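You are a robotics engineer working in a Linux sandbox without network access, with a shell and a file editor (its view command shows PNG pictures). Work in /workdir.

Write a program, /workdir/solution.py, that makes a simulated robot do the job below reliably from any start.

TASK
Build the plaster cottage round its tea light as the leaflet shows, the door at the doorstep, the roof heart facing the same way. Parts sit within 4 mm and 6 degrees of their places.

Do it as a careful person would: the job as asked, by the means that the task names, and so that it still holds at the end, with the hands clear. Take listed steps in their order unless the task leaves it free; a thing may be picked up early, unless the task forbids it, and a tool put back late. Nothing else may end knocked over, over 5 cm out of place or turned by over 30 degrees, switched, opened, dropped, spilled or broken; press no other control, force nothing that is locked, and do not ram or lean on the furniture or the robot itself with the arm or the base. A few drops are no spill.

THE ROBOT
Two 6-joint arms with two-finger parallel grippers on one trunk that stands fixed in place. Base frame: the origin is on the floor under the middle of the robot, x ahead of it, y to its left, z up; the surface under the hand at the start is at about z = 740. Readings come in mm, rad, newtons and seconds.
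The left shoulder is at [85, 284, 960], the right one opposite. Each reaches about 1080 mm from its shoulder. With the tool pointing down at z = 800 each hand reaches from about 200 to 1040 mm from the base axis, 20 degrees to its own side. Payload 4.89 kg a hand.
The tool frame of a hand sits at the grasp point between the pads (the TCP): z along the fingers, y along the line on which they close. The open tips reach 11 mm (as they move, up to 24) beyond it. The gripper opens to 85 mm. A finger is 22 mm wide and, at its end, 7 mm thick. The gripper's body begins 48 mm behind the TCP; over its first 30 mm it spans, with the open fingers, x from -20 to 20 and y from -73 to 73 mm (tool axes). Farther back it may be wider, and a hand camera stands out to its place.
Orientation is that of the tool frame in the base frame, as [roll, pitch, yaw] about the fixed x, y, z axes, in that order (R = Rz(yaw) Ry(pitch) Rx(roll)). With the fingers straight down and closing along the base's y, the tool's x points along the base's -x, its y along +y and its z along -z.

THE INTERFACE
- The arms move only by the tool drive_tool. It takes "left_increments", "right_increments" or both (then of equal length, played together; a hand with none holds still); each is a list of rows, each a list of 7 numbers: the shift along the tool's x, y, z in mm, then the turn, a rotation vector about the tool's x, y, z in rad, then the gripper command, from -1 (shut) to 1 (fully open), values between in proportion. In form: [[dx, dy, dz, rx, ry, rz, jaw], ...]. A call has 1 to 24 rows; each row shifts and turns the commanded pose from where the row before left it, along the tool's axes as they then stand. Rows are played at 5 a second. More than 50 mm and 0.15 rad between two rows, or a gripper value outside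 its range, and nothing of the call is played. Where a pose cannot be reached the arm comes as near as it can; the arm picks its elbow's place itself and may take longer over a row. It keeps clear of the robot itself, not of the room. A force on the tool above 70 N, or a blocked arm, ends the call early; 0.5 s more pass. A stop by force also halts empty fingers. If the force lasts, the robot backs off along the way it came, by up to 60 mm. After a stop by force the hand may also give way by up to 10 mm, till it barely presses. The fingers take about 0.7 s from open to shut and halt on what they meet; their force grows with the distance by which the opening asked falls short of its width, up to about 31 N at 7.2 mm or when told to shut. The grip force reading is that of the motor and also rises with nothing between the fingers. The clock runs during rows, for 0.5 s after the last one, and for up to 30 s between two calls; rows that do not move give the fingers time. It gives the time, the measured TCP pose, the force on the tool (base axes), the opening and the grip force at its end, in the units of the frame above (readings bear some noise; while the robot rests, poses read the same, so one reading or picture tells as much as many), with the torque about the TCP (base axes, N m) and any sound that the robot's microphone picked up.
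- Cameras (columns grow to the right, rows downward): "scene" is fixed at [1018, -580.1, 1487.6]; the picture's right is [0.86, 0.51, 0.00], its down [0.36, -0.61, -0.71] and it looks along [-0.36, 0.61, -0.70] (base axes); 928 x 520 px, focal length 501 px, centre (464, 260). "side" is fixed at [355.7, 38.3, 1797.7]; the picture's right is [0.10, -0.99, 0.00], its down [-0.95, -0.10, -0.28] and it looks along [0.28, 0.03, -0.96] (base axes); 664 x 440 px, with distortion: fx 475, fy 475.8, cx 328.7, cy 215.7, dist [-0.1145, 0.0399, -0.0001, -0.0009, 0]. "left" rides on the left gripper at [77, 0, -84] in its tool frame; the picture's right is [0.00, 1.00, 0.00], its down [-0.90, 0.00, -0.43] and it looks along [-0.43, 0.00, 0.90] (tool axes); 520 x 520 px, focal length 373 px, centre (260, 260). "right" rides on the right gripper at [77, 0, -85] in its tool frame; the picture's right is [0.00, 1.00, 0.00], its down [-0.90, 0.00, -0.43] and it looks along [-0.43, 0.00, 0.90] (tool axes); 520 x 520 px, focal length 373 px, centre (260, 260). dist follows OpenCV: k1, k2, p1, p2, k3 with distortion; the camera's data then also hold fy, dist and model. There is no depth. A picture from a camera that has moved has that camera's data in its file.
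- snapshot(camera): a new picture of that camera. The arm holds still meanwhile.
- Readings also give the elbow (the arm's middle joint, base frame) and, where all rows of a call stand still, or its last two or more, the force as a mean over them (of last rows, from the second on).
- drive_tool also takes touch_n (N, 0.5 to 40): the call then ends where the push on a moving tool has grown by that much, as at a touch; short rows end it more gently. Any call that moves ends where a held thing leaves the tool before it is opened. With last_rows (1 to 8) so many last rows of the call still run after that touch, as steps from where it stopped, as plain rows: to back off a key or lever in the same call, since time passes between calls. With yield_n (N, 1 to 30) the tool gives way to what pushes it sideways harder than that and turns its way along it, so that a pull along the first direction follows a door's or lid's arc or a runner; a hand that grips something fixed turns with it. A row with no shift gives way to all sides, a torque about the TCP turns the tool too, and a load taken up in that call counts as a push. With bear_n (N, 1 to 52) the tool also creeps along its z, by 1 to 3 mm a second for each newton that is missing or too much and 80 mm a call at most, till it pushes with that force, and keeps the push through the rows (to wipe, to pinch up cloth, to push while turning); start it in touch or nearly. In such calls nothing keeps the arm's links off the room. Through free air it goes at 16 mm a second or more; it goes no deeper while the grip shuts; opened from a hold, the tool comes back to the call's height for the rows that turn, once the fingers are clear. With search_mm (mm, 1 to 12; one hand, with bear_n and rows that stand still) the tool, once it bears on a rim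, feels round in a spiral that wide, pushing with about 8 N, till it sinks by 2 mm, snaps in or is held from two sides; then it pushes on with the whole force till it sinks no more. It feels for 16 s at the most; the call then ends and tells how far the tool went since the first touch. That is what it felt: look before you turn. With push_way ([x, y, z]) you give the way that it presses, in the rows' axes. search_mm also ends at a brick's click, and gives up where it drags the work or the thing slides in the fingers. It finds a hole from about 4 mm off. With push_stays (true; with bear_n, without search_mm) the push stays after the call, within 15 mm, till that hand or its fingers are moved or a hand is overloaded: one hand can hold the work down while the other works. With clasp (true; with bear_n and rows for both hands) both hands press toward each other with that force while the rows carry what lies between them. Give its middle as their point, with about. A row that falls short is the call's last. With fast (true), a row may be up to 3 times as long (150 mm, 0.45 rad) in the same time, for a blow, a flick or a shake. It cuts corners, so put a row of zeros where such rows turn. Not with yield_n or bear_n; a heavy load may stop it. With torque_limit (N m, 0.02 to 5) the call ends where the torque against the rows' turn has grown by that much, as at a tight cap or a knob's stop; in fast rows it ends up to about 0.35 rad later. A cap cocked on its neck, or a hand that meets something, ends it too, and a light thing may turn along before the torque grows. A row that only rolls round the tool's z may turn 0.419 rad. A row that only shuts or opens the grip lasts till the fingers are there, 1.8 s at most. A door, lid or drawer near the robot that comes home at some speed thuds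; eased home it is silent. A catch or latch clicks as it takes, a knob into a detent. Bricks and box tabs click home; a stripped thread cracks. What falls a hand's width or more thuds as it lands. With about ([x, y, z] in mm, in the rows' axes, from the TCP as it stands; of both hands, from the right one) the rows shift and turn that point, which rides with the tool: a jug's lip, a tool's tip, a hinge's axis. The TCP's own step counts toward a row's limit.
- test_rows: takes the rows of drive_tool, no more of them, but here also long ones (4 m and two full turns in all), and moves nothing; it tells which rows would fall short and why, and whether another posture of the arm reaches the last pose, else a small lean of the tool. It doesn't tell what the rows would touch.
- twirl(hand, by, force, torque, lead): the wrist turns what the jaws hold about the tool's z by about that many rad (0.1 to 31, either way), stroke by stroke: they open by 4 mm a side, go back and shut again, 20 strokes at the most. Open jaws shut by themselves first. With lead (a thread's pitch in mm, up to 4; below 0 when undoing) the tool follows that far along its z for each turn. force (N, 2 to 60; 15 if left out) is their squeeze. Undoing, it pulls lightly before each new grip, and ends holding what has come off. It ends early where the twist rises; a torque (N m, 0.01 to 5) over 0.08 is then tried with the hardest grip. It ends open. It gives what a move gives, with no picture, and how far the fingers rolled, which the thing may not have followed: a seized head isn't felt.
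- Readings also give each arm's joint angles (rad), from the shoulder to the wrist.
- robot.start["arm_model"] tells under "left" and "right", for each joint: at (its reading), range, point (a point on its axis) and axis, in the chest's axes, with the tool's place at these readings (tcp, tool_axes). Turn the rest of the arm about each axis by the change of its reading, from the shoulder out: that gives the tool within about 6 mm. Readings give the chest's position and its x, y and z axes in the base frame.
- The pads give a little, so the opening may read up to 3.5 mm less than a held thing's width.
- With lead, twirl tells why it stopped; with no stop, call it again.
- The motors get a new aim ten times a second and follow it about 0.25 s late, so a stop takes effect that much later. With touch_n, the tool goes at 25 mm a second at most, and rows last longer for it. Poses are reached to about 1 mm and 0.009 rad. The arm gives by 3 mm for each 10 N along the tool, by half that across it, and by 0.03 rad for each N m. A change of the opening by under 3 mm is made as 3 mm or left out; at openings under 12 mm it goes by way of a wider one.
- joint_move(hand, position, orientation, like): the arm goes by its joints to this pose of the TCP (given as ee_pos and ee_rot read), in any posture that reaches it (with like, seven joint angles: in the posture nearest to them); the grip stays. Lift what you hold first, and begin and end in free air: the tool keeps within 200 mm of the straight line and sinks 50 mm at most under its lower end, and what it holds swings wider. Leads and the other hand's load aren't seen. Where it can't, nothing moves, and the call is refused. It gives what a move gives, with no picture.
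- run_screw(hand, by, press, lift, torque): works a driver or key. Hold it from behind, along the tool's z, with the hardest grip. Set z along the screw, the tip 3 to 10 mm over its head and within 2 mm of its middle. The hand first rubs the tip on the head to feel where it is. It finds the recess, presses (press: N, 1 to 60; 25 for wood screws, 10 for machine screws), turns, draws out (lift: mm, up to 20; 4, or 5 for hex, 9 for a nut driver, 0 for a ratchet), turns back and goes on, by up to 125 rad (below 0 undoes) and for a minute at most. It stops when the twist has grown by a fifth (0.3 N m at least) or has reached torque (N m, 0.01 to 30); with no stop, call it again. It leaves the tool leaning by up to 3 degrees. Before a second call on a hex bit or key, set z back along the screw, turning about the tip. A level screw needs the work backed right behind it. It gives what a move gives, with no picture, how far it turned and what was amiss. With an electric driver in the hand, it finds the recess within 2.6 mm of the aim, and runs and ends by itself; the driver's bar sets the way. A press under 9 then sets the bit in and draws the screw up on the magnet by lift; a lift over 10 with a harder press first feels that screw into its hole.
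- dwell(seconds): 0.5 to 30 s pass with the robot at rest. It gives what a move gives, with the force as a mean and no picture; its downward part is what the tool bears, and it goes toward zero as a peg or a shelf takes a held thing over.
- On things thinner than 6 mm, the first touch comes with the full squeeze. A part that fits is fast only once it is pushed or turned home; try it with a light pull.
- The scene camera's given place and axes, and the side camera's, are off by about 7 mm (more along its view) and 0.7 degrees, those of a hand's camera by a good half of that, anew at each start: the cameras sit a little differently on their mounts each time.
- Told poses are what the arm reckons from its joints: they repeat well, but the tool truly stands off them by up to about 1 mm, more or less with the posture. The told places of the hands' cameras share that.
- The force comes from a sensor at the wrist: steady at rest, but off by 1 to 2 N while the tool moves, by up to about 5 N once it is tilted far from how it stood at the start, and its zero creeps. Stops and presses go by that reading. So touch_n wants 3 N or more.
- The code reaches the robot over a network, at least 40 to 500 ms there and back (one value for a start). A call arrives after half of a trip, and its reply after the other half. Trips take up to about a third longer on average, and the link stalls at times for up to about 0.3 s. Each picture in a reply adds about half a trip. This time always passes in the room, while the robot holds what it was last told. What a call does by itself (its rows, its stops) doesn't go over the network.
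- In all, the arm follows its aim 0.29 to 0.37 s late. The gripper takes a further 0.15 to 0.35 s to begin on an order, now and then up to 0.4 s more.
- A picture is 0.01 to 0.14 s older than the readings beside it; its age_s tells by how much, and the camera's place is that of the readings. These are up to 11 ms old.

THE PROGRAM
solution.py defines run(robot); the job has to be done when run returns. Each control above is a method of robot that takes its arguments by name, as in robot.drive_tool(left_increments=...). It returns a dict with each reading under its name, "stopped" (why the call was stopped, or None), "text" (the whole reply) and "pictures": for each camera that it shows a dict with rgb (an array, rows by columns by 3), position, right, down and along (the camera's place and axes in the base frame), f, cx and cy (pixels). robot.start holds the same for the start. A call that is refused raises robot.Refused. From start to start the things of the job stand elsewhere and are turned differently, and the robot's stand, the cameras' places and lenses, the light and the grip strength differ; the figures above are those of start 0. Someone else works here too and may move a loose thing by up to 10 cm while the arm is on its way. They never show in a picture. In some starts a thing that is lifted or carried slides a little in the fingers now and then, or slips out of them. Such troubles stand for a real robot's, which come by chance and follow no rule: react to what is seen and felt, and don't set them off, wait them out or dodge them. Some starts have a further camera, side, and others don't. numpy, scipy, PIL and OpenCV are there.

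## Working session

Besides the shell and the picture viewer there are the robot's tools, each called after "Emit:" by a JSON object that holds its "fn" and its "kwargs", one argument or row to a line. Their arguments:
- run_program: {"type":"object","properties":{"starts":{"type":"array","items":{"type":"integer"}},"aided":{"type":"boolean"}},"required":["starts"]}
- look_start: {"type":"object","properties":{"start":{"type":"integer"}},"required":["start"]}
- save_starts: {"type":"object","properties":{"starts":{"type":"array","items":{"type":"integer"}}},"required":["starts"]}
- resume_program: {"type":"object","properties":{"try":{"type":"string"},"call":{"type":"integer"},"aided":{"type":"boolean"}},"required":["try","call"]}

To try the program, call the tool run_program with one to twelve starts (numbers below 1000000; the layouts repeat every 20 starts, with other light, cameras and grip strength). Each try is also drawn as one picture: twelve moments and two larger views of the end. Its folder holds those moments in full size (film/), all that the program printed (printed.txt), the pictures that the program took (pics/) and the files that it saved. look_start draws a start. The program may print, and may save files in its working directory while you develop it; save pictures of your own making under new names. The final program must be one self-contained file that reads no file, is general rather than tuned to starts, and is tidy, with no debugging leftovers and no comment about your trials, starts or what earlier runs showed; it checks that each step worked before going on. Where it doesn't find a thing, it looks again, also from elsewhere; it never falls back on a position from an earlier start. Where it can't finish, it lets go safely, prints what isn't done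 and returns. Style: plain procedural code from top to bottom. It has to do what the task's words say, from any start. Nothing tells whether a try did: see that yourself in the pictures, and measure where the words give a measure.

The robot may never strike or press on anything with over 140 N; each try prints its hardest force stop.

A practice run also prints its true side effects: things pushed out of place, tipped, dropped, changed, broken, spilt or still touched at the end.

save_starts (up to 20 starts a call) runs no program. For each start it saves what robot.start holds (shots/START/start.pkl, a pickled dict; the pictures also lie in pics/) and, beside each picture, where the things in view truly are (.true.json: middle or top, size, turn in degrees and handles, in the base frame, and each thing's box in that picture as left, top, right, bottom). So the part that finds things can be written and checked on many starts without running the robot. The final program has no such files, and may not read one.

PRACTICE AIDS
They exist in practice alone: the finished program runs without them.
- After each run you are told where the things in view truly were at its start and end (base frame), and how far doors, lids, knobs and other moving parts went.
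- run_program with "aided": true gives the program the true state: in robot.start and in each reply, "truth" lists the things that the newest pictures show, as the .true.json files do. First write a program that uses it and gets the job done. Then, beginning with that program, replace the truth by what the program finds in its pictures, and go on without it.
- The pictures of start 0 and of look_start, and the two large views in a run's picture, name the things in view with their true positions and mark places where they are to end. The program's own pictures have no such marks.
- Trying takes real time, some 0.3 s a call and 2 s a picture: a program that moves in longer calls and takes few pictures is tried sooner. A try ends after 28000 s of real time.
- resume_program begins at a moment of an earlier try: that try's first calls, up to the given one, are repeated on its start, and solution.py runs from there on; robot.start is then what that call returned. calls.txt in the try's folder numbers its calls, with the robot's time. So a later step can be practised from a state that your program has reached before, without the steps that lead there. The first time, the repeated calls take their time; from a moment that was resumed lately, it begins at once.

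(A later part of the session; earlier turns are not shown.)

Emit:
{"fn": "run_program", "kwargs": {
  "starts": [0,1,2,3,4,5,8,9,10,11,12,13],
  "aided": true
}}

```text
start 0: the program ran to its end; ended at 824 s after 307 calls; force stops 0; side effects: none; picture: runs/020_start0/film.png
truly, at the start (base frame, mm): cottage base middle [834.0, 24.0, 752.0], turned 2.0 degrees; battery tea light middle [884.0, -121.0, 759.0], turned -161.0 degrees; cottage heart wall middle [788.0, 371.0, 810.0], turned -91.0 degrees; cottage door wall middle [787.0, 239.0, 810.0], turned -91.0 degrees; cottage side wall middle [718.0, 372.0, 780.0], turned -91.0 degrees; cottage side wall middle [717.0, 240.0, 780.0], turned -91.0 degrees; cottage roof slab middle [576.0, 33.0, 754.0], turned -171.0 degrees; cottage roof slab middle [634.0, -122.0, 754.0], turned 98.0 degrees; cottage ridge beam middle [707.0, -200.0, 746.0], turned -104.0 degrees; cottage chimney middle [737.0, -273.0, 756.0], turned -17.0 degrees; cottage roof heart middle [994.0, -234.0, 764.0], turned 175.0 degrees; pink mould half middle [669.0, -417.0, 750.0], turned -87.0 degrees; blue mould half middle [769.0, -417.0, 749.0], turned -87.0 degrees; wall rack middle [752.0, 306.0, 749.0], turned -91.0 degrees
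truly, at the end (base frame, mm): cottage base middle [834.0, 24.0, 752.0], turned 2.0 degrees; battery tea light middle [833.0, 24.0, 771.0], turned -143.0 degrees; cottage heart wall middle [832.0, 68.0, 814.0], turned -178.0 degrees; cottage door wall middle [836.0, -22.0, 814.0], turned 2.0 degrees; cottage side wall middle [874.0, 24.0, 784.0], turned 92.0 degrees; cottage side wall middle [794.0, 21.0, 784.0], turned -88.0 degrees; cottage roof slab middle [800.0, 22.0, 838.0], turned -178.0 degrees; cottage roof slab middle [868.0, 25.0, 838.0], turned 2.0 degrees; cottage ridge beam middle [833.0, 23.0, 858.0], turned -178.0 degrees; cottage chimney middle [832.0, 69.0, 880.0], turned 10.0 degrees; cottage roof heart middle [835.0, -21.0, 888.0], turned -177.0 degrees

start 1: the program ran to its end; ended at 777 s after 352 calls; force stops 0; side effects: none; picture: runs/020_start1/film.png
truly, at the start (base frame, mm): cottage base middle [706.0, 56.0, 752.0], turned -80.0 degrees; battery tea light middle [844.0, -92.0, 759.0], turned 114.0 degrees; cottage heart wall middle [715.0, 384.0, 810.0], turned -115.0 degrees; cottage door wall middle [659.0, 264.0, 810.0], turned -115.0 degrees; cottage side wall middle [652.0, 413.0, 780.0], turned -115.0 degrees; cottage side wall middle [596.0, 294.0, 780.0], turned -115.0 degrees; cottage roof slab middle [676.0, -71.0, 754.0], turned -92.0 degrees; cottage roof slab middle [528.0, -179.0, 754.0], turned 109.0 degrees; cottage ridge beam middle [692.0, -220.0, 746.0], turned -98.0 degrees; cottage chimney middle [556.0, 4.0, 756.0], turned 8.0 degrees; cottage roof heart middle [850.0, -174.0, 764.0], turned -95.0 degrees; wall rack middle [655.0, 339.0, 749.0], turned -115.0 degrees; pink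 mould half middle [619.0, -417.0, 750.0], turned -87.0 degrees; blue mould half middle [719.0, -417.0, 749.0], turned -87.0 degrees
truly, at the end (base frame, mm): cottage base middle [706.0, 56.0, 752.0], turned -80.0 degrees; battery tea light middle [706.0, 55.0, 771.0], turned 125.0 degrees; cottage heart wall middle [750.0, 64.0, 814.0], turned 100.0 degrees; cottage door wall middle [662.0, 48.0, 814.0], turned 100.0 degrees; cottage side wall middle [713.0, 16.0, 784.0], turned -170.0 degrees; cottage side wall middle [699.0, 95.0, 784.0], turned -170.0 degrees; cottage roof slab middle [712.0, 22.0, 838.0], turned -80.0 degrees; cottage roof slab middle [701.0, 89.0, 838.0], turned 100.0 degrees; cottage ridge beam middle [706.0, 55.0, 858.0], turned -79.0 degrees; cottage chimney middle [750.0, 64.0, 880.0], turned 18.0 degrees; cottage roof heart middle [662.0, 47.0, 888.0], turned -79.0 degrees; pink mould half middle [619.0, -417.0, 750.0], turned -87.0 degrees

start 2: the program ran to its end; ended at 692 s after 355 calls; force stops 0; side effects: none; picture: runs/020_start2/film.png
truly, at the start (base frame, mm): cottage base middle [623.0, 54.0, 752.0], turned -93.0 degrees; battery tea light middle [804.0, -1.0, 759.0], turned 8.0 degrees; cottage heart wall middle [717.0, 372.0, 810.0], turned -81.0 degrees; cottage door wall middle [738.0, 242.0, 810.0], turned -81.0 degrees; cottage side wall middle [648.0, 360.0, 780.0], turned -81.0 degrees; cottage side wall middle [669.0, 230.0, 780.0], turned -81.0 degrees; cottage roof slab middle [777.0, -80.0, 754.0], turned 99.0 degrees; cottage roof slab middle [832.0, -296.0, 754.0], turned -110.0 degrees; cottage ridge beam middle [615.0, -103.0, 746.0], turned 53.0 degrees; cottage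 chimney middle [665.0, -264.0, 756.0], turned 150.0 degrees; cottage roof heart middle [725.0, -204.0, 764.0], turned 39.0 degrees; wall rack middle [693.0, 301.0, 749.0], turned -81.0 degrees; pink mould half middle [619.0, -417.0, 750.0], turned -87.0 degrees; blue mould half middle [719.0, -417.0, 749.0], turned -87.0 degrees
truly, at the end (base frame, mm): cottage base middle [623.0, 54.0, 752.0], turned -93.0 degrees; battery tea light middle [623.0, 54.0, 771.0], turned 5.0 degrees; cottage heart wall middle [669.0, 52.0, 814.0], turned -93.0 degrees; cottage door wall middle [579.0, 57.0, 814.0], turned -93.0 degrees; cottage side wall middle [626.0, 95.0, 784.0], turned -3.0 degrees; cottage side wall middle [622.0, 15.0, 784.0], turned -3.0 degrees; cottage roof slab middle [627.0, 88.0, 838.0], turned 87.0 degrees; cottage roof slab middle [623.0, 20.0, 838.0], turned -93.0 degrees; cottage ridge beam middle [623.0, 54.0, 858.0], turned 87.0 degrees; cottage chimney middle [669.0, 51.0, 880.0], turned 178.0 degrees; cottage roof heart middle [579.0, 56.0, 888.0], turned 87.0 degrees; pink mould half middle [619.0, -417.0, 750.0], turned -87.0 degrees

start 3: the program ran to its end; ended at 661 s after 329 calls; force stops 0; side effects: none; picture: runs/020_start3/film.png
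truly, at the start (base frame, mm): cottage base middle [659.0, 43.0, 752.0], turned -86.0 degrees; battery tea light middle [797.0, 47.0, 759.0], turned -176.0 degrees; cottage heart wall middle [675.0, 390.0, 810.0], turned -106.0 degrees; cottage door wall middle [639.0, 263.0, 810.0], turned -106.0 degrees; cottage side wall middle [607.0, 408.0, 780.0], turned -106.0 degrees; cottage side wall middle [572.0, 281.0, 780.0], turned -106.0 degrees; cottage roof slab middle [596.0, -81.0, 754.0], turned -96.0 degrees; cottage roof slab middle [665.0, -212.0, 754.0], turned 96.0 degrees; cottage ridge beam middle [789.0, -138.0, 746.0], turned -29.0 degrees; cottage chimney middle [487.0, -244.0, 756.0], turned 111.0 degrees; cottage roof heart middle [799.0, -294.0, 764.0], turned -36.0 degrees; wall rack middle [623.0, 336.0, 749.0], turned -106.0 degrees; pink mould half middle [619.0, -417.0, 750.0], turned -87.0 degrees; blue mould half middle [719.0, -417.0, 749.0], turned -87.0 degrees
truly, at the end (base frame, mm): cottage base middle [659.0, 43.0, 752.0], turned -86.0 degrees; battery tea light middle [658.0, 43.0, 771.0], turned 172.0 degrees; cottage heart wall middle [703.0, 46.0, 814.0], turned 94.0 degrees; cottage door wall middle [613.0, 40.0, 814.0], turned 94.0 degrees; cottage side wall middle [661.0, 3.0, 784.0], turned -176.0 degrees; cottage side wall middle [656.0, 83.0, 784.0], turned -176.0 degrees; cottage roof slab middle [662.0, 9.0, 838.0], turned -86.0 degrees; cottage roof slab middle [657.0, 77.0, 838.0], turned 94.0 degrees; cottage ridge beam middle [658.0, 43.0, 858.0], turned -86.0 degrees; cottage chimney middle [704.0, 46.0, 880.0], turned 147.0 degrees; cottage roof heart middle [613.0, 40.0, 888.0], turned 93.0 degrees; pink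 mould half middle [619.0, -417.0, 750.0], turned -87.0 degrees; wall rack middle [623.0, 336.0, 749.0], turned -106.0 degrees

start 4: the program ran to its end; ended at 579 s after 226 calls; force stops 0; side effects: none; picture: runs/020_start4/film.png
truly, at the start (base frame, mm): cottage base middle [663.0, 58.0, 752.0], turned 122.0 degrees; battery tea light middle [774.0, -187.0, 759.0], turned -163.0 degrees; cottage heart wall middle [671.0, 366.0, 810.0], turned -117.0 degrees; cottage door wall middle [611.0, 249.0, 810.0], turned -117.0 degrees; cottage side wall middle [609.0, 398.0, 780.0], turned -117.0 degrees; cottage side wall middle [548.0, 281.0, 780.0], turned -117.0 degrees; cottage roof slab middle [508.0, -264.0, 754.0], turned 103.0 degrees; cottage roof slab middle [696.0, -89.0, 754.0], turned 93.0 degrees; cottage ridge beam middle [888.0, -254.0, 746.0], turned -59.0 degrees; cottage chimney middle [626.0, -186.0, 756.0], turned -157.0 degrees; cottage roof heart middle [699.0, -264.0, 764.0], turned 47.0 degrees; wall rack middle [610.0, 324.0, 749.0], turned -117.0 degrees; pink mould half middle [619.0, -417.0, 750.0], turned -87.0 degrees; cottage leaflet middle [953.0, 138.0, 873.0], turned -83.0 degrees; blue mould half middle [719.0, -417.0, 749.0], turned -87.0 degrees
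truly, at the end (base frame, mm): cottage base middle [663.0, 58.0, 752.0], turned 122.0 degrees; battery tea light middle [663.0, 58.0, 771.0], turned -117.0 degrees; cottage heart wall middle [731.0, 298.0, 745.0], turned -119.0 degrees; cottage door wall middle [701.0, 83.0, 814.0], turned 122.0 degrees; cottage side wall middle [609.0, 398.0, 780.0], turned -117.0 degrees; cottage side wall middle [548.0, 281.0, 780.0], turned -117.0 degrees; cottage roof slab middle [508.0, -264.0, 754.0], turned 103.0 degrees; cottage roof slab middle [696.0, -89.0, 754.0], turned 93.0 degrees; cottage ridge beam middle [888.0, -254.0, 746.0], turned -59.0 degrees; cottage chimney middle [626.0, -186.0, 756.0], turned -157.0 degrees; cottage roof heart middle [699.0, -264.0, 764.0], turned 47.0 degrees; pink mould half middle [619.0, -417.0, 750.0], turned -87.0 degrees; wall rack middle [610.0, 324.0, 749.0], turned -117.0 degrees
Not done: heart wall

start 5: the program ran to its end; ended at 528 s after 201 calls; force stops 0; side effects: none; picture: runs/020_start5/film.png
truly, at the start (base frame, mm): cottage base middle [719.0, 97.0, 752.0], turned -90.0 degrees; battery tea light middle [865.0, 120.0, 759.0], turned -168.0 degrees; cottage heart wall middle [695.0, 396.0, 810.0], turned -83.0 degrees; cottage door wall middle [712.0, 266.0, 810.0], turned -83.0 degrees; cottage side wall middle [626.0, 387.0, 780.0], turned -83.0 degrees; cottage side wall middle [643.0, 257.0, 780.0], turned -83.0 degrees; cottage roof slab middle [806.0, -36.0, 754.0], turned -101.0 degrees; cottage roof slab middle [605.0, -125.0, 754.0], turned -95.0 degrees; cottage ridge beam middle [730.0, -161.0, 746.0], turned 21.0 degrees; cottage chimney middle [717.0, -257.0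, 756.0], turned 80.0 degrees; cottage roof heart middle [869.0, -112.0, 764.0], turned 158.0 degrees; wall rack middle [669.0, 327.0, 749.0], turned -83.0 degrees; pink mould half middle [669.0, -367.0, 750.0], turned -87.0 degrees
truly, at the end (base frame, mm): cottage base middle [719.0, 97.0, 752.0], turned -90.0 degrees; battery tea light middle [718.0, 97.0, 771.0], turned -167.0 degrees; cottage heart wall middle [759.0, 369.0, 755.0], turned -9.0 degrees; cottage door wall middle [673.0, 97.0, 814.0], turned -90.0 degrees; cottage side wall middle [626.0, 387.0, 780.0], turned -83.0 degrees; cottage side wall middle [643.0, 256.0, 780.0], turned -83.0 degrees; cottage roof slab middle [806.0, -36.0, 754.0], turned -101.0 degrees; cottage roof slab middle [605.0, -125.0, 754.0], turned -95.0 degrees; cottage ridge beam middle [730.0, -161.0, 746.0], turned 21.0 degrees; cottage chimney middle [717.0, -257.0, 756.0], turned 80.0 degrees; cottage roof heart middle [869.0, -112.0, 764.0], turned 158.0 degrees
Not done: heart wall

start 8: the program ran to its end; ended at 732 s after 338 calls; force stops 0; side effects: none; picture: runs/020_start8/film.png
truly, at the start (base frame, mm): cottage base middle [626.0, 25.0, 752.0], turned 29.0 degrees; battery tea light middle [765.0, -44.0, 759.0], turned 14.0 degrees; cottage heart wall middle [625.0, 365.0, 810.0], turned -70.0 degrees; cottage door wall middle [670.0, 241.0, 810.0], turned -70.0 degrees; cottage side wall middle [559.0, 342.0, 780.0], turned -70.0 degrees; cottage side wall middle [604.0, 217.0, 780.0], turned -70.0 degrees; cottage roof slab middle [807.0, -153.0, 754.0], turned 97.0 degrees; cottage roof slab middle [638.0, -149.0, 754.0], turned 81.0 degrees; cottage ridge beam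 middle [657.0, -239.0, 746.0], turned -70.0 degrees; cottage chimney middle [897.0, -277.0, 756.0], turned -34.0 degrees; cottage roof heart middle [752.0, -264.0, 764.0], turned -100.0 degrees; wall rack middle [614.0, 291.0, 749.0], turned -70.0 degrees; pink mould half middle [619.0, -417.0, 750.0], turned -87.0 degrees; blue mould half middle [719.0, -417.0, 749.0], turned -87.0 degrees; cottage leaflet middle [983.0, 78.0, 873.0], turned -90.0 degrees
truly, at the end (base frame, mm): cottage base middle [626.0, 25.0, 752.0], turned 29.0 degrees; battery tea light middle [626.0, 24.0, 771.0], turned 28.0 degrees; cottage heart wall middle [598.0, 75.0, 814.0], turned 29.0 degrees; cottage door wall middle [648.0, -14.0, 814.0], turned 29.0 degrees; cottage side wall middle [558.0, 344.0, 780.0], turned -70.0 degrees; cottage side wall middle [661.0, 44.0, 784.0], turned -61.0 degrees; cottage roof slab middle [807.0, -153.0, 754.0], turned 97.0 degrees; cottage roof slab middle [638.0, -149.0, 754.0], turned 81.0 degrees; cottage ridge beam middle [657.0, -239.0, 746.0], turned -70.0 degrees; cottage chimney middle [897.0, -277.0, 756.0], turned -34.0 degrees; cottage roof heart middle [752.0, -264.0, 764.0], turned -100.0 degrees; pink mould half middle [619.0, -417.0, 750.0], turned -87.0 degrees; wall rack middle [614.0, 291.0, 749.0], turned -70.0 degrees
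Not done: second side wall

start 9: the program ran to its end; ended at 678 s after 308 calls; force stops 0; side effects: none; picture: runs/020_start9/film.png
truly, at the start (base frame, mm): cottage base middle [586.0, 12.0, 752.0], turned -146.0 degrees; battery tea light middle [765.0, -136.0, 759.0], turned 139.0 degrees; cottage heart wall middle [648.0, 388.0, 810.0], turned -80.0 degrees; cottage door wall middle [671.0, 258.0, 810.0], turned -80.0 degrees; cottage side wall middle [579.0, 376.0, 780.0], turned -80.0 degrees; cottage side wall middle [602.0, 246.0, 780.0], turned -80.0 degrees; cottage roof slab middle [784.0, 196.0, 754.0], turned 153.0 degrees; cottage roof slab middle [492.0, -172.0, 754.0], turned 68.0 degrees; cottage ridge beam middle [752.0, -231.0, 746.0], turned 106.0 degrees; cottage chimney middle [751.0, 84.0, 756.0], turned 52.0 degrees; cottage roof heart middle [922.0, -292.0, 764.0], turned -157.0 degrees; wall rack middle [625.0, 317.0, 749.0], turned -80.0 degrees; pink mould half middle [619.0, -417.0, 750.0], turned -87.0 degrees
truly, at the end (base frame, mm): cottage base middle [586.0, 12.0, 752.0], turned -146.0 degrees; battery tea light middle [587.0, 13.0, 771.0], turned 158.0 degrees; cottage heart wall middle [612.0, -25.0, 814.0], turned -146.0 degrees; cottage door wall middle [561.0, 50.0, 814.0], turned 34.0 degrees; cottage side wall middle [578.0, 396.0, 780.0], turned -81.0 degrees; cottage side wall middle [553.0, -10.0, 784.0], turned -56.0 degrees; cottage roof slab middle [784.0, 196.0, 754.0], turned 153.0 degrees; cottage roof slab middle [492.0, -172.0, 754.0], turned 68.0 degrees; cottage ridge beam middle [752.0, -231.0, 746.0], turned 106.0 degrees; cottage chimney middle [751.0, 84.0,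 756.0], turned 52.0 degrees; cottage roof heart middle [922.0, -292.0, 764.0], turned -157.0 degrees; pink mould half middle [619.0, -417.0, 750.0], turned -87.0 degrees
Not done: second side wall

start 10: the program ran to its end; ended at 583 s after 283 calls; force stops 0; side effects: none; picture: runs/020_start10/film.png
truly, at the start (base frame, mm): cottage base middle [432.0, 34.0, 752.0], turned -141.0 degrees; battery tea light middle [728.0, -298.0, 759.0], turned -57.0 degrees; cottage heart wall middle [585.0, 408.0, 810.0], turned -81.0 degrees; cottage door wall middle [605.0, 278.0, 810.0], turned -81.0 degrees; cottage side wall middle [516.0, 398.0, 780.0], turned -81.0 degrees; cottage side wall middle [536.0, 267.0, 780.0], turned -81.0 degrees; cottage roof slab middle [666.0, -146.0, 754.0], turned -171.0 degrees; cottage roof slab middle [500.0, -131.0, 754.0], turned 97.0 degrees; cottage ridge beam middle [432.0, -220.0, 746.0], turned -106.0 degrees; cottage chimney middle [581.0, 84.0, 756.0], turned 34.0 degrees; cottage roof heart middle [628.0, -273.0, 764.0], turned -100.0 degrees; wall rack middle [560.0, 338.0, 749.0], turned -81.0 degrees; pink mould half middle [519.0, -417.0, 750.0], turned -87.0 degrees; cottage leaflet middle [863.0, 71.0, 873.0], turned -86.0 degrees; blue mould half middle [619.0, -417.0, 749.0], turned -87.0 degrees
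truly, at the end (base frame, mm): cottage base middle [432.0, 34.0, 752.0], turned -141.0 degrees; battery tea light middle [431.0, 33.0, 771.0], turned -17.0 degrees; cottage heart wall middle [460.0, -1.0, 814.0], turned -140.0 degrees; cottage door wall middle [402.0, 69.0, 814.0], turned 39.0 degrees; cottage side wall middle [462.0, 60.0, 784.0], turned 129.0 degrees; cottage side wall middle [401.0, 9.0, 784.0], turned -51.0 degrees; cottage roof slab middle [405.0, 13.0, 838.0], turned -140.0 degrees; cottage roof slab middle [457.0, 56.0, 838.0], turned 40.0 degrees; cottage ridge beam middle [432.0, 35.0, 858.0], turned -141.0 degrees; cottage chimney middle [460.0, 0.0, 880.0], turned 13.0 degrees; cottage roof heart middle [402.0, 68.0, 888.0], turned -140.0 degrees; pink mould half middle [519.0, -417.0, 750.0], turned -87.0 degrees; wall rack middle [560.0, 338.0, 749.0], turned -81.0 degrees; blue mould half middle [619.0, -417.0, 749.0], turned -87.0 degrees

start 11: the program ran to its end; ended at 569 s after 288 calls; force stops 0; side effects: none; picture: runs/020_start11/film.png
truly, at the start (base frame, mm): cottage base middle [758.0, 150.0, 752.0], turned 172.0 degrees; battery tea light middle [798.0, -7.0, 759.0], turned 173.0 degrees; cottage heart wall middle [757.0, 472.0, 810.0], turned -109.0 degrees; cottage door wall middle [715.0, 347.0, 810.0], turned -109.0 degrees; cottage side wall middle [690.0, 495.0, 780.0], turned -109.0 degrees; cottage side wall middle [648.0, 370.0, 780.0], turned -109.0 degrees; cottage roof slab middle [641.0, 19.0, 754.0], turned -90.0 degrees; cottage roof slab middle [677.0, -62.0, 754.0], turned 96.0 degrees; cottage ridge beam middle [516.0, -198.0, 746.0], turned 83.0 degrees; cottage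 chimney middle [792.0, -64.0, 756.0], turned 43.0 degrees; cottage roof heart middle [819.0, -181.0, 764.0], turned 5.0 degrees; pink mould half middle [619.0, -317.0, 750.0], turned -87.0 degrees; wall rack middle [703.0, 421.0, 749.0], turned -109.0 degrees; blue mould half middle [719.0, -317.0, 749.0], turned -87.0 degrees; cottage leaflet middle [965.0, 181.0, 873.0], turned -93.0 degrees
truly, at the end (base frame, mm): cottage base middle [758.0, 150.0, 752.0], turned 172.0 degrees; battery tea light middle [758.0, 150.0, 771.0], turned -153.0 degrees; cottage heart wall middle [752.0, 106.0, 814.0], turned 172.0 degrees; cottage door wall middle [764.0, 195.0, 814.0], turned 172.0 degrees; cottage side wall middle [718.0, 156.0, 784.0], turned 82.0 degrees; cottage side wall middle [798.0, 146.0, 784.0], turned 82.0 degrees; cottage roof slab middle [724.0, 154.0, 838.0], turned 172.0 degrees; cottage roof slab middle [792.0, 146.0, 838.0], turned -8.0 degrees; cottage ridge beam middle [757.0, 151.0, 858.0], turned -8.0 degrees; cottage chimney middle [752.0, 106.0, 880.0], turned 59.0 degrees; cottage roof heart middle [764.0, 195.0, 888.0], turned -8.0 degrees; pink mould half middle [619.0, -317.0, 750.0], turned -87.0 degrees

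start 12: the program ran to its end; ended at 732 s after 410 calls; force stops 0; side effects: none; picture: runs/020_start12/film.png
truly, at the start (base frame, mm): cottage base middle [697.0, 71.0, 752.0], turned -90.0 degrees; battery tea light middle [852.0, 99.0, 759.0], turned 79.0 degrees; cottage heart wall middle [798.0, 385.0, 810.0], turned -78.0 degrees; cottage door wall middle [826.0, 256.0, 810.0], turned -78.0 degrees; cottage side wall middle [730.0, 370.0, 780.0], turned -78.0 degrees; cottage side wall middle [757.0, 241.0, 780.0], turned -78.0 degrees; cottage roof slab middle [729.0, -67.0, 754.0], turned -104.0 degrees; cottage roof slab middle [779.0, -188.0, 754.0], turned -111.0 degrees; cottage ridge beam middle [554.0, -105.0, 746.0], turned 151.0 degrees; cottage chimney middle [879.0, -231.0, 756.0], turned -36.0 degrees; cottage roof heart middle [974.0, -239.0, 764.0], turned -52.0 degrees; wall rack middle [778.0, 313.0, 749.0], turned -78.0 degrees; pink mould half middle [669.0, -417.0, 750.0], turned -87.0 degrees; blue mould half middle [769.0, -417.0, 749.0], turned -87.0 degrees
truly, at the end (base frame, mm): cottage base middle [697.0, 71.0, 752.0], turned -90.0 degrees; battery tea light middle [697.0, 72.0, 771.0], turned 80.0 degrees; cottage heart wall middle [742.0, 72.0, 814.0], turned 91.0 degrees; cottage door wall middle [652.0, 71.0, 814.0], turned -89.0 degrees; cottage side wall middle [697.0, 112.0, 784.0], turned 0.0 degrees; cottage side wall middle [697.0, 31.0, 784.0], turned 0.0 degrees; cottage roof slab middle [698.0, 37.0, 838.0], turned -90.0 degrees; cottage roof slab middle [699.0, 107.0, 840.0], turned 90.0 degrees; cottage ridge beam middle [697.0, 72.0, 858.0], turned 90.0 degrees; cottage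 chimney middle [742.0, 71.0, 881.0], turned -5.0 degrees; cottage roof heart middle [652.0, 71.0, 888.0], turned 91.0 degrees

start 13: the program ran to its end; ended at 639 s after 276 calls; force stops 0; side effects: none; picture: runs/020_start13/film.png
truly, at the start (base frame, mm): cottage base middle [657.0, 82.0, 752.0], turned -102.0 degrees; battery tea light middle [915.0, -29.0, 759.0], turned 53.0 degrees; cottage heart wall middle [751.0, 402.0, 810.0], turned -91.0 degrees; cottage door wall middle [750.0, 270.0, 810.0], turned -91.0 degrees; cottage side wall middle [681.0, 403.0, 780.0], turned -91.0 degrees; cottage side wall middle [680.0, 271.0, 780.0], turned -91.0 degrees; cottage roof slab middle [585.0, -109.0, 754.0], turned -15.0 degrees; cottage roof slab middle [827.0, 58.0, 754.0], turned -168.0 degrees; cottage ridge beam middle [687.0, -219.0, 746.0], turned -18.0 degrees; cottage chimney middle [751.0, -163.0, 756.0], turned -126.0 degrees; cottage roof heart middle [840.0, -201.0, 764.0], turned -11.0 degrees; wall rack middle [715.0, 336.0, 749.0], turned -91.0 degrees
truly, at the end (base frame, mm): cottage base middle [657.0, 82.0, 752.0], turned -102.0 degrees; battery tea light middle [656.0, 82.0, 771.0], turned 63.0 degrees; cottage heart wall middle [702.0, 73.0, 814.0], turned 78.0 degrees; cottage door wall middle [614.0, 92.0, 814.0], turned -102.0 degrees; cottage side wall middle [649.0, 42.0, 784.0], turned 168.0 degrees; cottage side wall middle [666.0, 121.0, 784.0], turned -12.0 degrees; cottage roof slab middle [652.0, 49.0, 838.0], turned -102.0 degrees; cottage roof slab middle [666.0, 115.0, 838.0], turned 78.0 degrees; cottage ridge beam middle [658.0, 82.0, 858.0], turned -102.0 degrees; cottage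 chimney middle [701.0, 73.0, 880.0], turned -110.0 degrees; cottage roof heart middle [613.0, 91.0, 888.0], turned 78.0 degrees
```

```bash
cd /workdir; ls; ls src dev runs | head -150; wc -l src/*.py
```

```text
dev
pics
runs
shots
solution.py
src
start0
dev:
2_vision_old.py
ba.py
build.sh
cal3.pkl
cams.py
e1.py
e2.py
e3.py
e4.py
e5.py
e6.py
e7.py
e8.py
f1.py
f2.py
f3.py
f4.py
f5.py
found0.pkl
found1.pkl
found10.pkl
found11.pkl
found12.pkl
found13.pkl
found14.pkl
found15.pkl
found16.pkl
found17.pkl
found18.pkl
found19.pkl
found2.pkl
found3.pkl
found4.pkl
found5.pkl
found6.pkl
found7.pkl
found8.pkl
found9.pkl
h1.py
h2.py
h3.py
lg.sh
lib0.py
m.png
m2.png
m3.png
mk.sh
mont.py
mv.py
mvc.py
n1.py
n2.py
note.py
o1.txt
o2.txt
p1.py
r1.py
r2.py
r5.py
r6.py
r7.py
rect.py
scenes0.png
scenes12.png
scenes16.png
scenes4.png
scenes8.png
sol.py
sub.py
summ.py
t1.py
t2.py
t3.py
tl.py
v.py
wrap.py
z.py

runs:
002_start7
003_start7
004_start7
005_start7
006_start0
006_start1
006_start2
006_start3
006_start4
006_start5
006_start6
006_start7
006_start8
006_start9
007_start10
007_start11
007_start12
007_start13
007_start14
007_start15
007_start16
007_start17
007_start18
007_start19
008_start7
009_start7
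010_start7
011_start7
012_start7
013_start0
013_start1
013_start13
013_start18
013_start3
013_start7
014_start7
015_start7
016_start1
016_start2
016_start3
016_start7
017_start1
017_start7
018_start1
018_start7
019_start1
020_start0
020_start1
020_start10
020_start11
020_start12
020_start13
020_start2
020_start3
020_start4
020_start5
020_start8
020_start9

src:
1_geometry.py
2_vision.py
3_arm.py
4_find.py
5_survey.py
6_plan.py
7_handle.py
  251 src/1_geometry.py
  125 src/2_vision.py
  196 src/3_arm.py
  143 src/4_find.py
   88 src/5_survey.py
  106 src/6_plan.py
  211 src/7_handle.py
 1120 total
```

```bash
cd /workdir; cat src/1_geometry.py src/2_vision.py
```

```text
"""Builds the plaster cottage round its tea light.

Every thing on the table is known by its shape. The hand cameras find the things by fitting
the edges of those shapes to their pictures. Each part is looked at before it is gripped,
measured again in the fingers above its place, eased home by feel and checked afterwards.
Lengths are in mm, angles in degrees, poses are 4 x 4 matrices.
"""
import functools
import itertools

import cv2
import numpy as np
from scipy import ndimage
from scipy.optimize import least_squares
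from scipy.spatial import ConvexHull
from scipy.spatial.transform import Rotation

HANDS = ("left", "right")
TABLE = 740.0


# ---------------------------------------------------------------- poses

def shift(x=0.0, y=0.0, z=0.0):
    pose = np.eye(4)
    pose[:3, 3] = x, y, z
    return pose


def turn(axis, degrees):
    i, j = {"x": (1, 2), "y": (2, 0), "z": (0, 1)}[axis]
    c, s = np.cos(np.radians(degrees)), np.sin(np.radians(degrees))
    pose = np.eye(4)
    pose[i, i], pose[i, j], pose[j, i], pose[j, j] = c, -s, s, c
    return pose


def twist(six):
    """The pose of a shift and a rotation vector."""
    pose = shift(*six[:3])
    pose[:3, :3] = Rotation.from_rotvec(six[3:6], degrees=True).as_matrix()
    return pose


def untwist(pose):
    return np.r_[pose[:3, 3], Rotation.from_matrix(pose[:3, :3]).as_rotvec(degrees=True)]


def inverse(pose):
    result = np.eye(4)
    result[:3, :3] = pose[:3, :3].T
    result[:3, 3] = -pose[:3, 3] @ pose[:3, :3]
    return result


def apply(pose, points):
    return np.asarray(points, float) @ pose[:3, :3].T + pose[:3, 3]


def apart(a, b):
    """The distance and the angle between two poses."""
    cosine = (np.sum(a[:3, :3] * b[:3, :3]) - 1) / 2
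    return np.linalg.norm(a[:3, 3] - b[:3, 3]), np.degrees(np.arccos(np.clip(cosine, -1, 1)))


def unit(vectors):
    return vectors / (np.linalg.norm(vectors, axis=-1, keepdims=True) + 1e-12)


DOWN = turn("y", 180)


# ---------------------------------------------------------------- shapes

def box(x0, x1, y0, y1, z0, z1):
    return np.array(list(itertools.product((x0, x1), (y0, y1), (z0, z1))), float)


def ring(radius, z=0.0, x=0.0, y=0.0, count=24):
    angles = np.arange(count) * 2 * np.pi / count
    return np.c_[x + radius * np.cos(angles), y + radius * np.sin(angles), np.full(count, z)]


def lathe(*profile, count=24):
    return np.vstack([ring(radius, z, count=count) for radius, z in profile])


def upright(outline, half):
    """An outline in the x-z plane, extruded to both sides."""
    return np.array([(x, y, z) for x, z in outline for y in (-half, half)], float)


def mirrored(outline):
    return [(-x, z) for x, z in outline[::-1]]


def rounded(half_x, half_y, radius, z0, z1, steps=4):
    arc = np.linspace(0, np.pi / 2, steps + 1)
    corner = np.c_[half_x - radius * (1 - np.cos(arc)), half_y - radius * (1 - np.sin(arc))]
    return np.array([(sx * x, sy * y, z) for x, y in corner for sx in (-1, 1) for sy in (-1, 1) for z in (z0, z1)])


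def openings(outline, half):
    """The rims of an opening through a wall, on both of its faces."""
    return [(np.array([(x, side * half, z) for x, z in outline], float), (0, side, 0)) for side in (-1, 1)]


def make_shape(solids, rims=(), spacing=2.5):
    """A union of convex solids, with points along its edges and along the rims of its openings."""
    planes, edges = [], []
    for number, corners in enumerate(solids):
        hull = ConvexHull(corners)
        faces, face_of = np.unique(hull.equations.round(5), axis=0, return_inverse=True)
        face_of = face_of.ravel()
        planes.append(faces)
        for i, k in itertools.product(range(len(face_of)), range(3)):
            j = hull.neighbors[i, k]
            if j > i and face_of[i] != face_of[j]:
                a, b = corners[np.delete(hull.simplices[i], k)]
                edges.append((a, b, faces[face_of[i], :3], faces[face_of[j], :3], number))
    for loop, normal in rims:
        edges += [(a, b, normal, normal, -1) for a, b in zip(loop, np.roll(loop, 1, 0))]
    rows = []
    for a, b, first, second, number in edges:
        count = max(1, int(round(np.linalg.norm(b - a) / spacing)))
        rows += [np.r_[a + (b - a) * (k + 0.5) / count, unit(b - a), first, second, number] for k in range(count)]
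    rows = np.array(rows)
    corners = np.vstack(solids)
    low, high = corners.min(0), corners.max(0)
    shape = {"planes": np.vstack(planes), "starts": np.cumsum([0] + [len(p) for p in planes[:-1]]),
             "corners": corners, "middle": (low + high) / 2, "radius": np.linalg.norm(high - low) / 2}
    buried = solid_gaps(shape, rows[:, :3]) < 0.05
    buried &= (rows[:, 12:] != np.arange(len(solids))) & (rows[:, 12:] >= 0)
    rows = rows[~buried.any(1)]
    shape.update(points=rows[:, :3], tangents=rows[:, 3:6], first=rows[:, 6:9], second=rows[:, 9:12],
                 sharp=(rows[:, 12] < 0) | (np.sum(rows[:, 6:9] * rows[:, 9:12], 1) < 0.75),
                 probes=np.vstack([rows[:, :3], corners]))
    return shape


def joined(pieces):
    """One shape for fitting, made of a list of (shape, pose)."""
    counts = np.cumsum([0] + [len(shape["planes"]) for shape, _ in pieces])
    whole = {"planes": np.vstack([shape["planes"] @ inverse(pose) for shape, pose in pieces]),
             "starts": np.concatenate([shape["starts"] + count for (shape, _), count in zip(pieces, counts)]),
             "points": np.vstack([apply(pose, shape["points"]) for shape, pose in pieces]),
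             "sharp": np.concatenate([shape["sharp"] for shape, _ in pieces])}
    for name in ("tangents", "first", "second"):
        whole[name] = np.vstack([shape[name] @ pose[:3, :3].T for shape, pose in pieces])
    whole["middle"] = whole["points"].mean(0)
    return whole


def solid_gaps(shape, points):
    """How far each point lies outside each solid of the shape (negative inside)."""
    heights = points @ shape["planes"][:, :3].T + shape["planes"][:, 3]
    return np.maximum.reduceat(heights, shape["starts"], axis=1)


def hides(shape, eye, points, grow):
    """For each point, whether the shape, grown by a margin, stands between it and the eye."""
    a = shape["planes"][:, :3] @ eye + shape["planes"][:, 3] - grow
    b = points @ shape["planes"][:, :3].T + shape["planes"][:, 3] - grow
    crossing = a / (a - b + 1e-12)
    enter = np.where(a > 0, np.where(b > 0, 2.0, crossing), 0.0)
    leave = np.where((a <= 0) & (b > 0), crossing, 1.0)
    return (np.maximum.reduceat(enter, shape["starts"], axis=1)
            < np.minimum.reduceat(leave, shape["starts"], axis=1)).any(1)


def gap(shape, pose, others, limit=25.0):
    """The smallest distance, up to a limit, from a shape to a list of (shape, pose)."""
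    middle = apply(pose, shape["middle"])
    for other, other_pose in others:
        if np.linalg.norm(apply(other_pose, other["middle"]) - middle) > shape["radius"] + other["radius"] + limit:
            continue
        relative = inverse(other_pose) @ pose
        for points, target in ((apply(relative, shape["probes"]), other),
                               (apply(inverse(relative), other["probes"]), shape)):
            near = np.all((points > target["corners"].min(0) - limit) & (points < target["corners"].max(0) + limit), 1)
            if near.any():
                limit = min(limit, solid_gaps(target, points[near]).min())
    return limit


def gable(rims):
    core = [(45, 0), (45, 65.6), (7, 92.1)]
    lug = [(45, 50), (52.2, 55.3), (58.8, 64.6), (52, 69), (48.1, 63.4)]
    wing = [(45, 50), (48.1, 63.4), (45, 65.6)]
    solids = [upright(part, 5) for part in (core + mirrored(core), lug, mirrored(lug), wing, mirrored(wing))]
    return make_shape(solids + [box(-7, 7, -5, 5, 92.1, RIDGE), DOWEL], rims)


def base_shape():
    plate = rounded(72, 78, 20, 0, 20, 5)
    front = np.vstack([plate[plate[:, 1] < 0], box(-72, 72, -58, -50.8, 0, 20)])
    solids = [front, front * (1, -1, 1), box(45.8, 72, -50.8, 50.8, 0, 20), box(-72, -45.8, -50.8, 50.8, 0, 20),
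              box(-45.8, 45.8, -50.8, 50.8, 0, FLOOR), box(-34.2, 34.2, -39.2, 39.2, FLOOR, 20),
              box(-18.8, 18.8, -72, -54, 20, 24.6)]
    return make_shape(solids, [(ring(20, 20, count=36), (0, 0, 1))], 3.5)


FLOOR, RIDGE = 12.0, 99.1
DOWEL = lathe((3, RIDGE), (3, 122.5), (2, 124.5), count=12)
ARCH = [(12 * np.cos(a), 39 + 12 * np.sin(a)) for a in np.linspace(0, np.pi, 9)]
HALF_WINDOW = [(0, 28), (8, 33), (16, 42), (20, 51), (18, 58), (13, 61.5), (7, 61), (0, 56)]
HALF_HEART = [(0, 17.3), (7.2, 21.6), (14.3, 29.9), (17.4, 36.4), (17.9, 40.8), (16.4, 44.9), (13.6, 47.4),
              (10.3, 47.9), (6.2, 46.4), (0, 42.9)]
PANES = [[(x, z), (x + 12, z), (x + 12, z + 12), (x, z + 12)] for x in (-14.5, 2.5) for z in (22.5, 39.5)]
SHAPES = {
    "base": base_shape(),
    "light": make_shape([lathe((19, 0), (19, 19), (18, 20), count=32),
                         lathe((3.1, 20), (4.6, 26), (3.1, 32), (0.5, 37.8), count=10)]),
    "door wall": gable(openings([(-12, 12), (12, 12)] + ARCH, 5) + openings(ring(7, count=12)[:, :2] + (0, 71), 5)),
    "heart wall": gable(openings(HALF_WINDOW + mirrored(HALF_WINDOW)[1:-1], 5)),
    "side wall": make_shape([box(-39, 39, -5, 5, 0, 64)], [rim for pane in PANES for rim in openings(pane, 5)]),
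    "slab": make_shape([box(-14, 14, -38.5, 38.5, 0, 5), box(-23.85, 23.85, -61.8, 61.8, 5, 11.5),
                        upright([(-16.6, 11.5), (7.1, 28.3), (18.7, 11.5)], 10.9)]),
    "beam": make_shape([rounded(14, 62.1, 5, 0, 13, 3)],
                       [(ring(4.2, z, 0, y, 12), (0, 0, z - 1)) for y in (-45, 45) for z in (0, 13)]),
    "heart": make_shape([lathe((11.5, 0), (11.5, 2.8), (8.2, 14), (5.2, 19)),
                         upright(HALF_HEART, 5.9), upright(mirrored(HALF_HEART), 5.9)], spacing=2),
    "chimney": make_shape([lathe((11, 0), (9.7, 27)), lathe((12, 27), (12, 32.1))], [(ring(7, 32.1), (0, 0, 1))], 2),
    "rack": make_shape([box(-130, 130, -55, 55, 0, 8)] + [box(-130, 130, y, y + 6, 8, 18) for y in (-47, -29, 23, 41)],
                       spacing=6),
    "mould": make_shape([box(-59, 59, -28, 28, 0, 19)], spacing=4),
    "leaflet": make_shape([upright([(-96.5, 0), (-96.5, 3.5), (47, 265), (96.5, 0)], 210.5)], spacing=6),
    "table": make_shape([box(0, 2000, -2000, 2000, -100, 0)], spacing=4000),
}


def fingertip(width):
    """How far the fingertips reach beyond the TCP at an opening."""
    return np.sqrt(57.15 ** 2 - (width / 2 - 5) ** 2) - 32.4


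@functools.lru_cache(maxsize=None)
def gripper(width, camera=True):
    """The hand in its tool frame, with or without its camera."""
    half, tip = width / 2, fingertip(width)
    finger = [box(-11, 11, half, half + 7, tip - 37.5, tip), box(-7.5, 7.5, half + 7, half + 13, tip - 37.5, tip - 6),
              np.vstack([box(-18, 18, half, half + 14, tip - 42, tip - 37.5), box(-20, 20, 6, 21, -86, -70)]),
              np.vstack([box(-14, 14, half + 12, half + 31, tip - 52, tip - 42),
                         box(-14, 14, 40, 64 + width * 0.11, -78, -55)])]
    body = [np.vstack([box(-15, 15, -22, 22, -60, -48), box(-15, 15, -43, 43, -100, -78)]),
            lathe((38, -100), (40, -240), count=12), box(-56, -30, -18, 18, -122, -82)]
    if camera:
        body.append(np.vstack([box(36, 38, -8, 8, -126, -114), box(66, 101, -15, 15, -116, -82)]))
    return make_shape(finger + [part * (1, -1, 1) for part in finger] + body, spacing=6)


# ---------------------------------------------------------------- fitting shapes to pictures

MOUNT = {hand: np.eye(4) for hand in HANDS}
SPREAD = 0.3  # pixels by which blur may move all outlines outward


def camera_pose(view):
    return view["camera"] @ MOUNT[view["hand"]]


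def project(view, points):
    """Pixels of points that are given in the camera's frame."""
    return points[..., :2] / np.maximum(points[..., 2:], 1.0) * view["f"] + view["centre"]


def visible_edges(shape, seat, view, others):
    """Indices and weights of the edge points that the view shows of a shape standing at seat."""
    camera = camera_pose(view)
    eye = apply(inverse(seat), camera[:3, 3])
    towards = unit(eye - shape["points"])
    first, second = np.sum(shape["first"] * towards, 1), np.sum(shape["second"] * towards, 1)
    outline = first * second < 0
    points = apply(inverse(camera) @ seat, shape["points"])
    pixels = project(view, points)
    inside = (points[:, 2] > 30) & np.all((pixels > 4) & (pixels < np.array(view["image"].shape[1::-1]) - 5), 1)
    index = np.nonzero(inside & (outline | (shape["sharp"] & (first > 0) & (first + second > 0.3))))[0]
    blockers = [(shape, seat, -0.15), (gripper(round(view["width"]), False), view["tool"], 1.0)]
    blockers += [(other, pose, 0.6) for other, pose in others]
    for other, pose, grow in blockers:
        if len(index):
            local = apply(inverse(pose) @ seat, shape["points"][index])
            index = index[~hides(other, apply(inverse(pose), camera[:3, 3]), local, grow)]
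    foreshortening = np.linalg.norm(np.cross(shape["tangents"], towards), axis=1)
    return index, (np.where(outline, 1.0, 0.5) * foreshortening)[index]


def edge_peaks(view, pixels, normals, span):
    """The strongest picture edges across each pixel: their offsets along the normal and their strengths."""
    offsets = np.arange(-span - 1, span + 1.1, 0.5)
    profile = 0
    for sideways in (-1.2, 0, 1.2):
        line = (pixels + sideways * normals[:, ::-1] * (1, -1))[:, None] + offsets[:, None] * normals[:, None]
        profile = profile + cv2.remap(view["image"], line.astype(np.float32), None, cv2.INTER_LINEAR,
                                      borderMode=cv2.BORDER_REPLICATE)
    slope = np.linalg.norm(ndimage.gaussian_filter1d(profile / 3, 1.2, axis=1, order=1), axis=2) * 2 / np.sqrt(3)
    before, here, after = slope[:, :-2], slope[:, 1:-1], slope[:, 2:]
    strength = np.where((here > before) & (here >= after) & (here > 2), here / (here + 8), 0)
    where = offsets[1:-1] + np.clip(0.25 * (after - before) / (2 * here - before - after + 1e-6), -0.25, 0.25)
    best = np.argsort(-strength, axis=1)[:, :3 + span // 4]
    return np.take_along_axis(where, best, 1), np.take_along_axis(strength, best, 1)


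def edge_motion(shape, index, view, seat, frame):
    """Pixels and normals of edge points, and how they move with the part's six freedoms and with blur."""
    to_camera = inverse(camera_pose(view))
    points = apply(to_camera @ seat, shape["points"][index])
    tangents = shape["tangents"][index] @ (to_camera @ seat)[:3, :3].T
    slant = points[:, :2] / points[:, 2:]
    normals = unit((tangents[:, :2] - slant * tangents[:, 2:])[:, ::-1] * (1, -1))
    pull = np.c_[normals, -np.sum(normals * slant, 1)] * view["f"] / points[:, 2:]
    axes, pivot = (to_camera @ frame)[:3, :3], (to_camera @ frame)[:3, 3]
    outward = np.sum((shape["first"] + shape["second"])[index] @ (to_camera @ seat)[:3, :3].T * unit(pull), 1)
    return project(view, points), normals, np.c_[pull @ axes, np.radians(np.cross(points - pivot, pull)) @ axes,
                                                 np.clip(2 * outward, -1, 1)]


def settle(motion, where, strength, weights, step, prior, widths):
    """Pulls the edge points onto the picture edges near them; gives the step and each point's agreement."""
    for width in widths:
        share = strength * np.exp(-0.5 * ((where - (motion @ step)[:, None]) / width) ** 2)
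        total = share.sum(1) + 1e-9
        pull = 0.4 * weights * total / (total + 0.15)
        step = np.linalg.solve(motion.T @ (motion * pull[:, None]) + np.eye(len(step)),
                               motion.T @ (pull * (share * where).sum(1) / total) - prior)
    return step, np.max(strength * np.exp(-0.5 * (where - (motion @ step)[:, None]) ** 2), axis=1)


def search(motion, where, strength, weights, span):
    """Tries steps at random over the allowed range; gives the one that puts most points on edges."""
    some = np.linspace(0, len(motion) - 1, min(len(motion), 350)).astype(int)
    motion, where, strength, weights = motion[some], where[some], strength[some], weights[some]
    width = max(1.2, span / 12)
    offsets = np.arange(-span - 1, span + 2)
    table = np.max(strength[:, None] * np.exp(-0.5 * ((offsets[:, None] - where[:, None]) / width) ** 2), axis=2)
    steps = np.random.default_rng(0).uniform(-2, 2, (2500, motion.shape[1]))
    steps[:500] *= np.linspace(0, 0.5, 500)[:, None]
    columns = np.clip(np.rint(steps @ motion.T).astype(int) + span + 1, 0, len(offsets) - 1)
    scores = table[np.arange(len(motion)), columns] @ weights
    tried = [settle(motion, where, strength, weights, step, 0, (width, width, 1.2, 0.8))
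             for step in steps[np.argsort(-scores)[:8]]]
    return max(tried, key=lambda t: t[1] @ weights - 0.25 * t[0] @ t[0])[0]


def fit(shape, pose, sigma, views, others=(), frame=None, wide=True):
    """Fits a shape to the edges in the views; gives its pose and the share of its edges that were seen.

    sigma tells how far the pose may be off along and about the axes of frame (by default,
    level axes at the shape's middle).
    """
    sigma = np.r_[sigma, SPREAD]
    free = sigma > 0
    frame = shift(*apply(pose, shape["middle"])) if frame is None else frame
    local, change, support = inverse(frame) @ pose, np.zeros(7), 0.0
    for passage in range(3 if wide else 2):
        seen, moved = [], frame @ twist(change)
        for view in views:
            index, weights = visible_edges(shape, moved @ local, view, others)
            if len(index):
                seen.append((view, weights, *edge_motion(shape, index, view, moved @ local, moved)))
        if sum(len(s[1]) for s in seen) < 12:
            return pose, 0.0
        weights = np.concatenate([s[1] for s in seen])
        motion = np.vstack([s[4] for s in seen])[:, free] * sigma[free]
        searching = wide and passage == 0
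        span = int(np.clip(2.5 * np.percentile(np.linalg.norm(motion, axis=1), 90), 4, 48)) if searching else 4
        where, strength = map(np.vstack, zip(*[edge_peaks(s[0], s[2], s[3], span) for s in seen]))
        where -= np.concatenate([s[4][:, 6:] for s in seen]) * change[6]
        step = search(motion, where, strength, weights, span) if searching else np.zeros(free.sum())
        step, agreement = settle(motion, where, strength, weights, step, change[free] / sigma[free],
                                 (1.5, 1.2, 1.0, 0.7, 0.7))
        change[free] += step * sigma[free]
        support = np.clip(agreement / 0.3 - 0.5, 0, 1) @ weights / weights.sum()
    return twist(untwist(frame @ twist(change) @ local)), support
```

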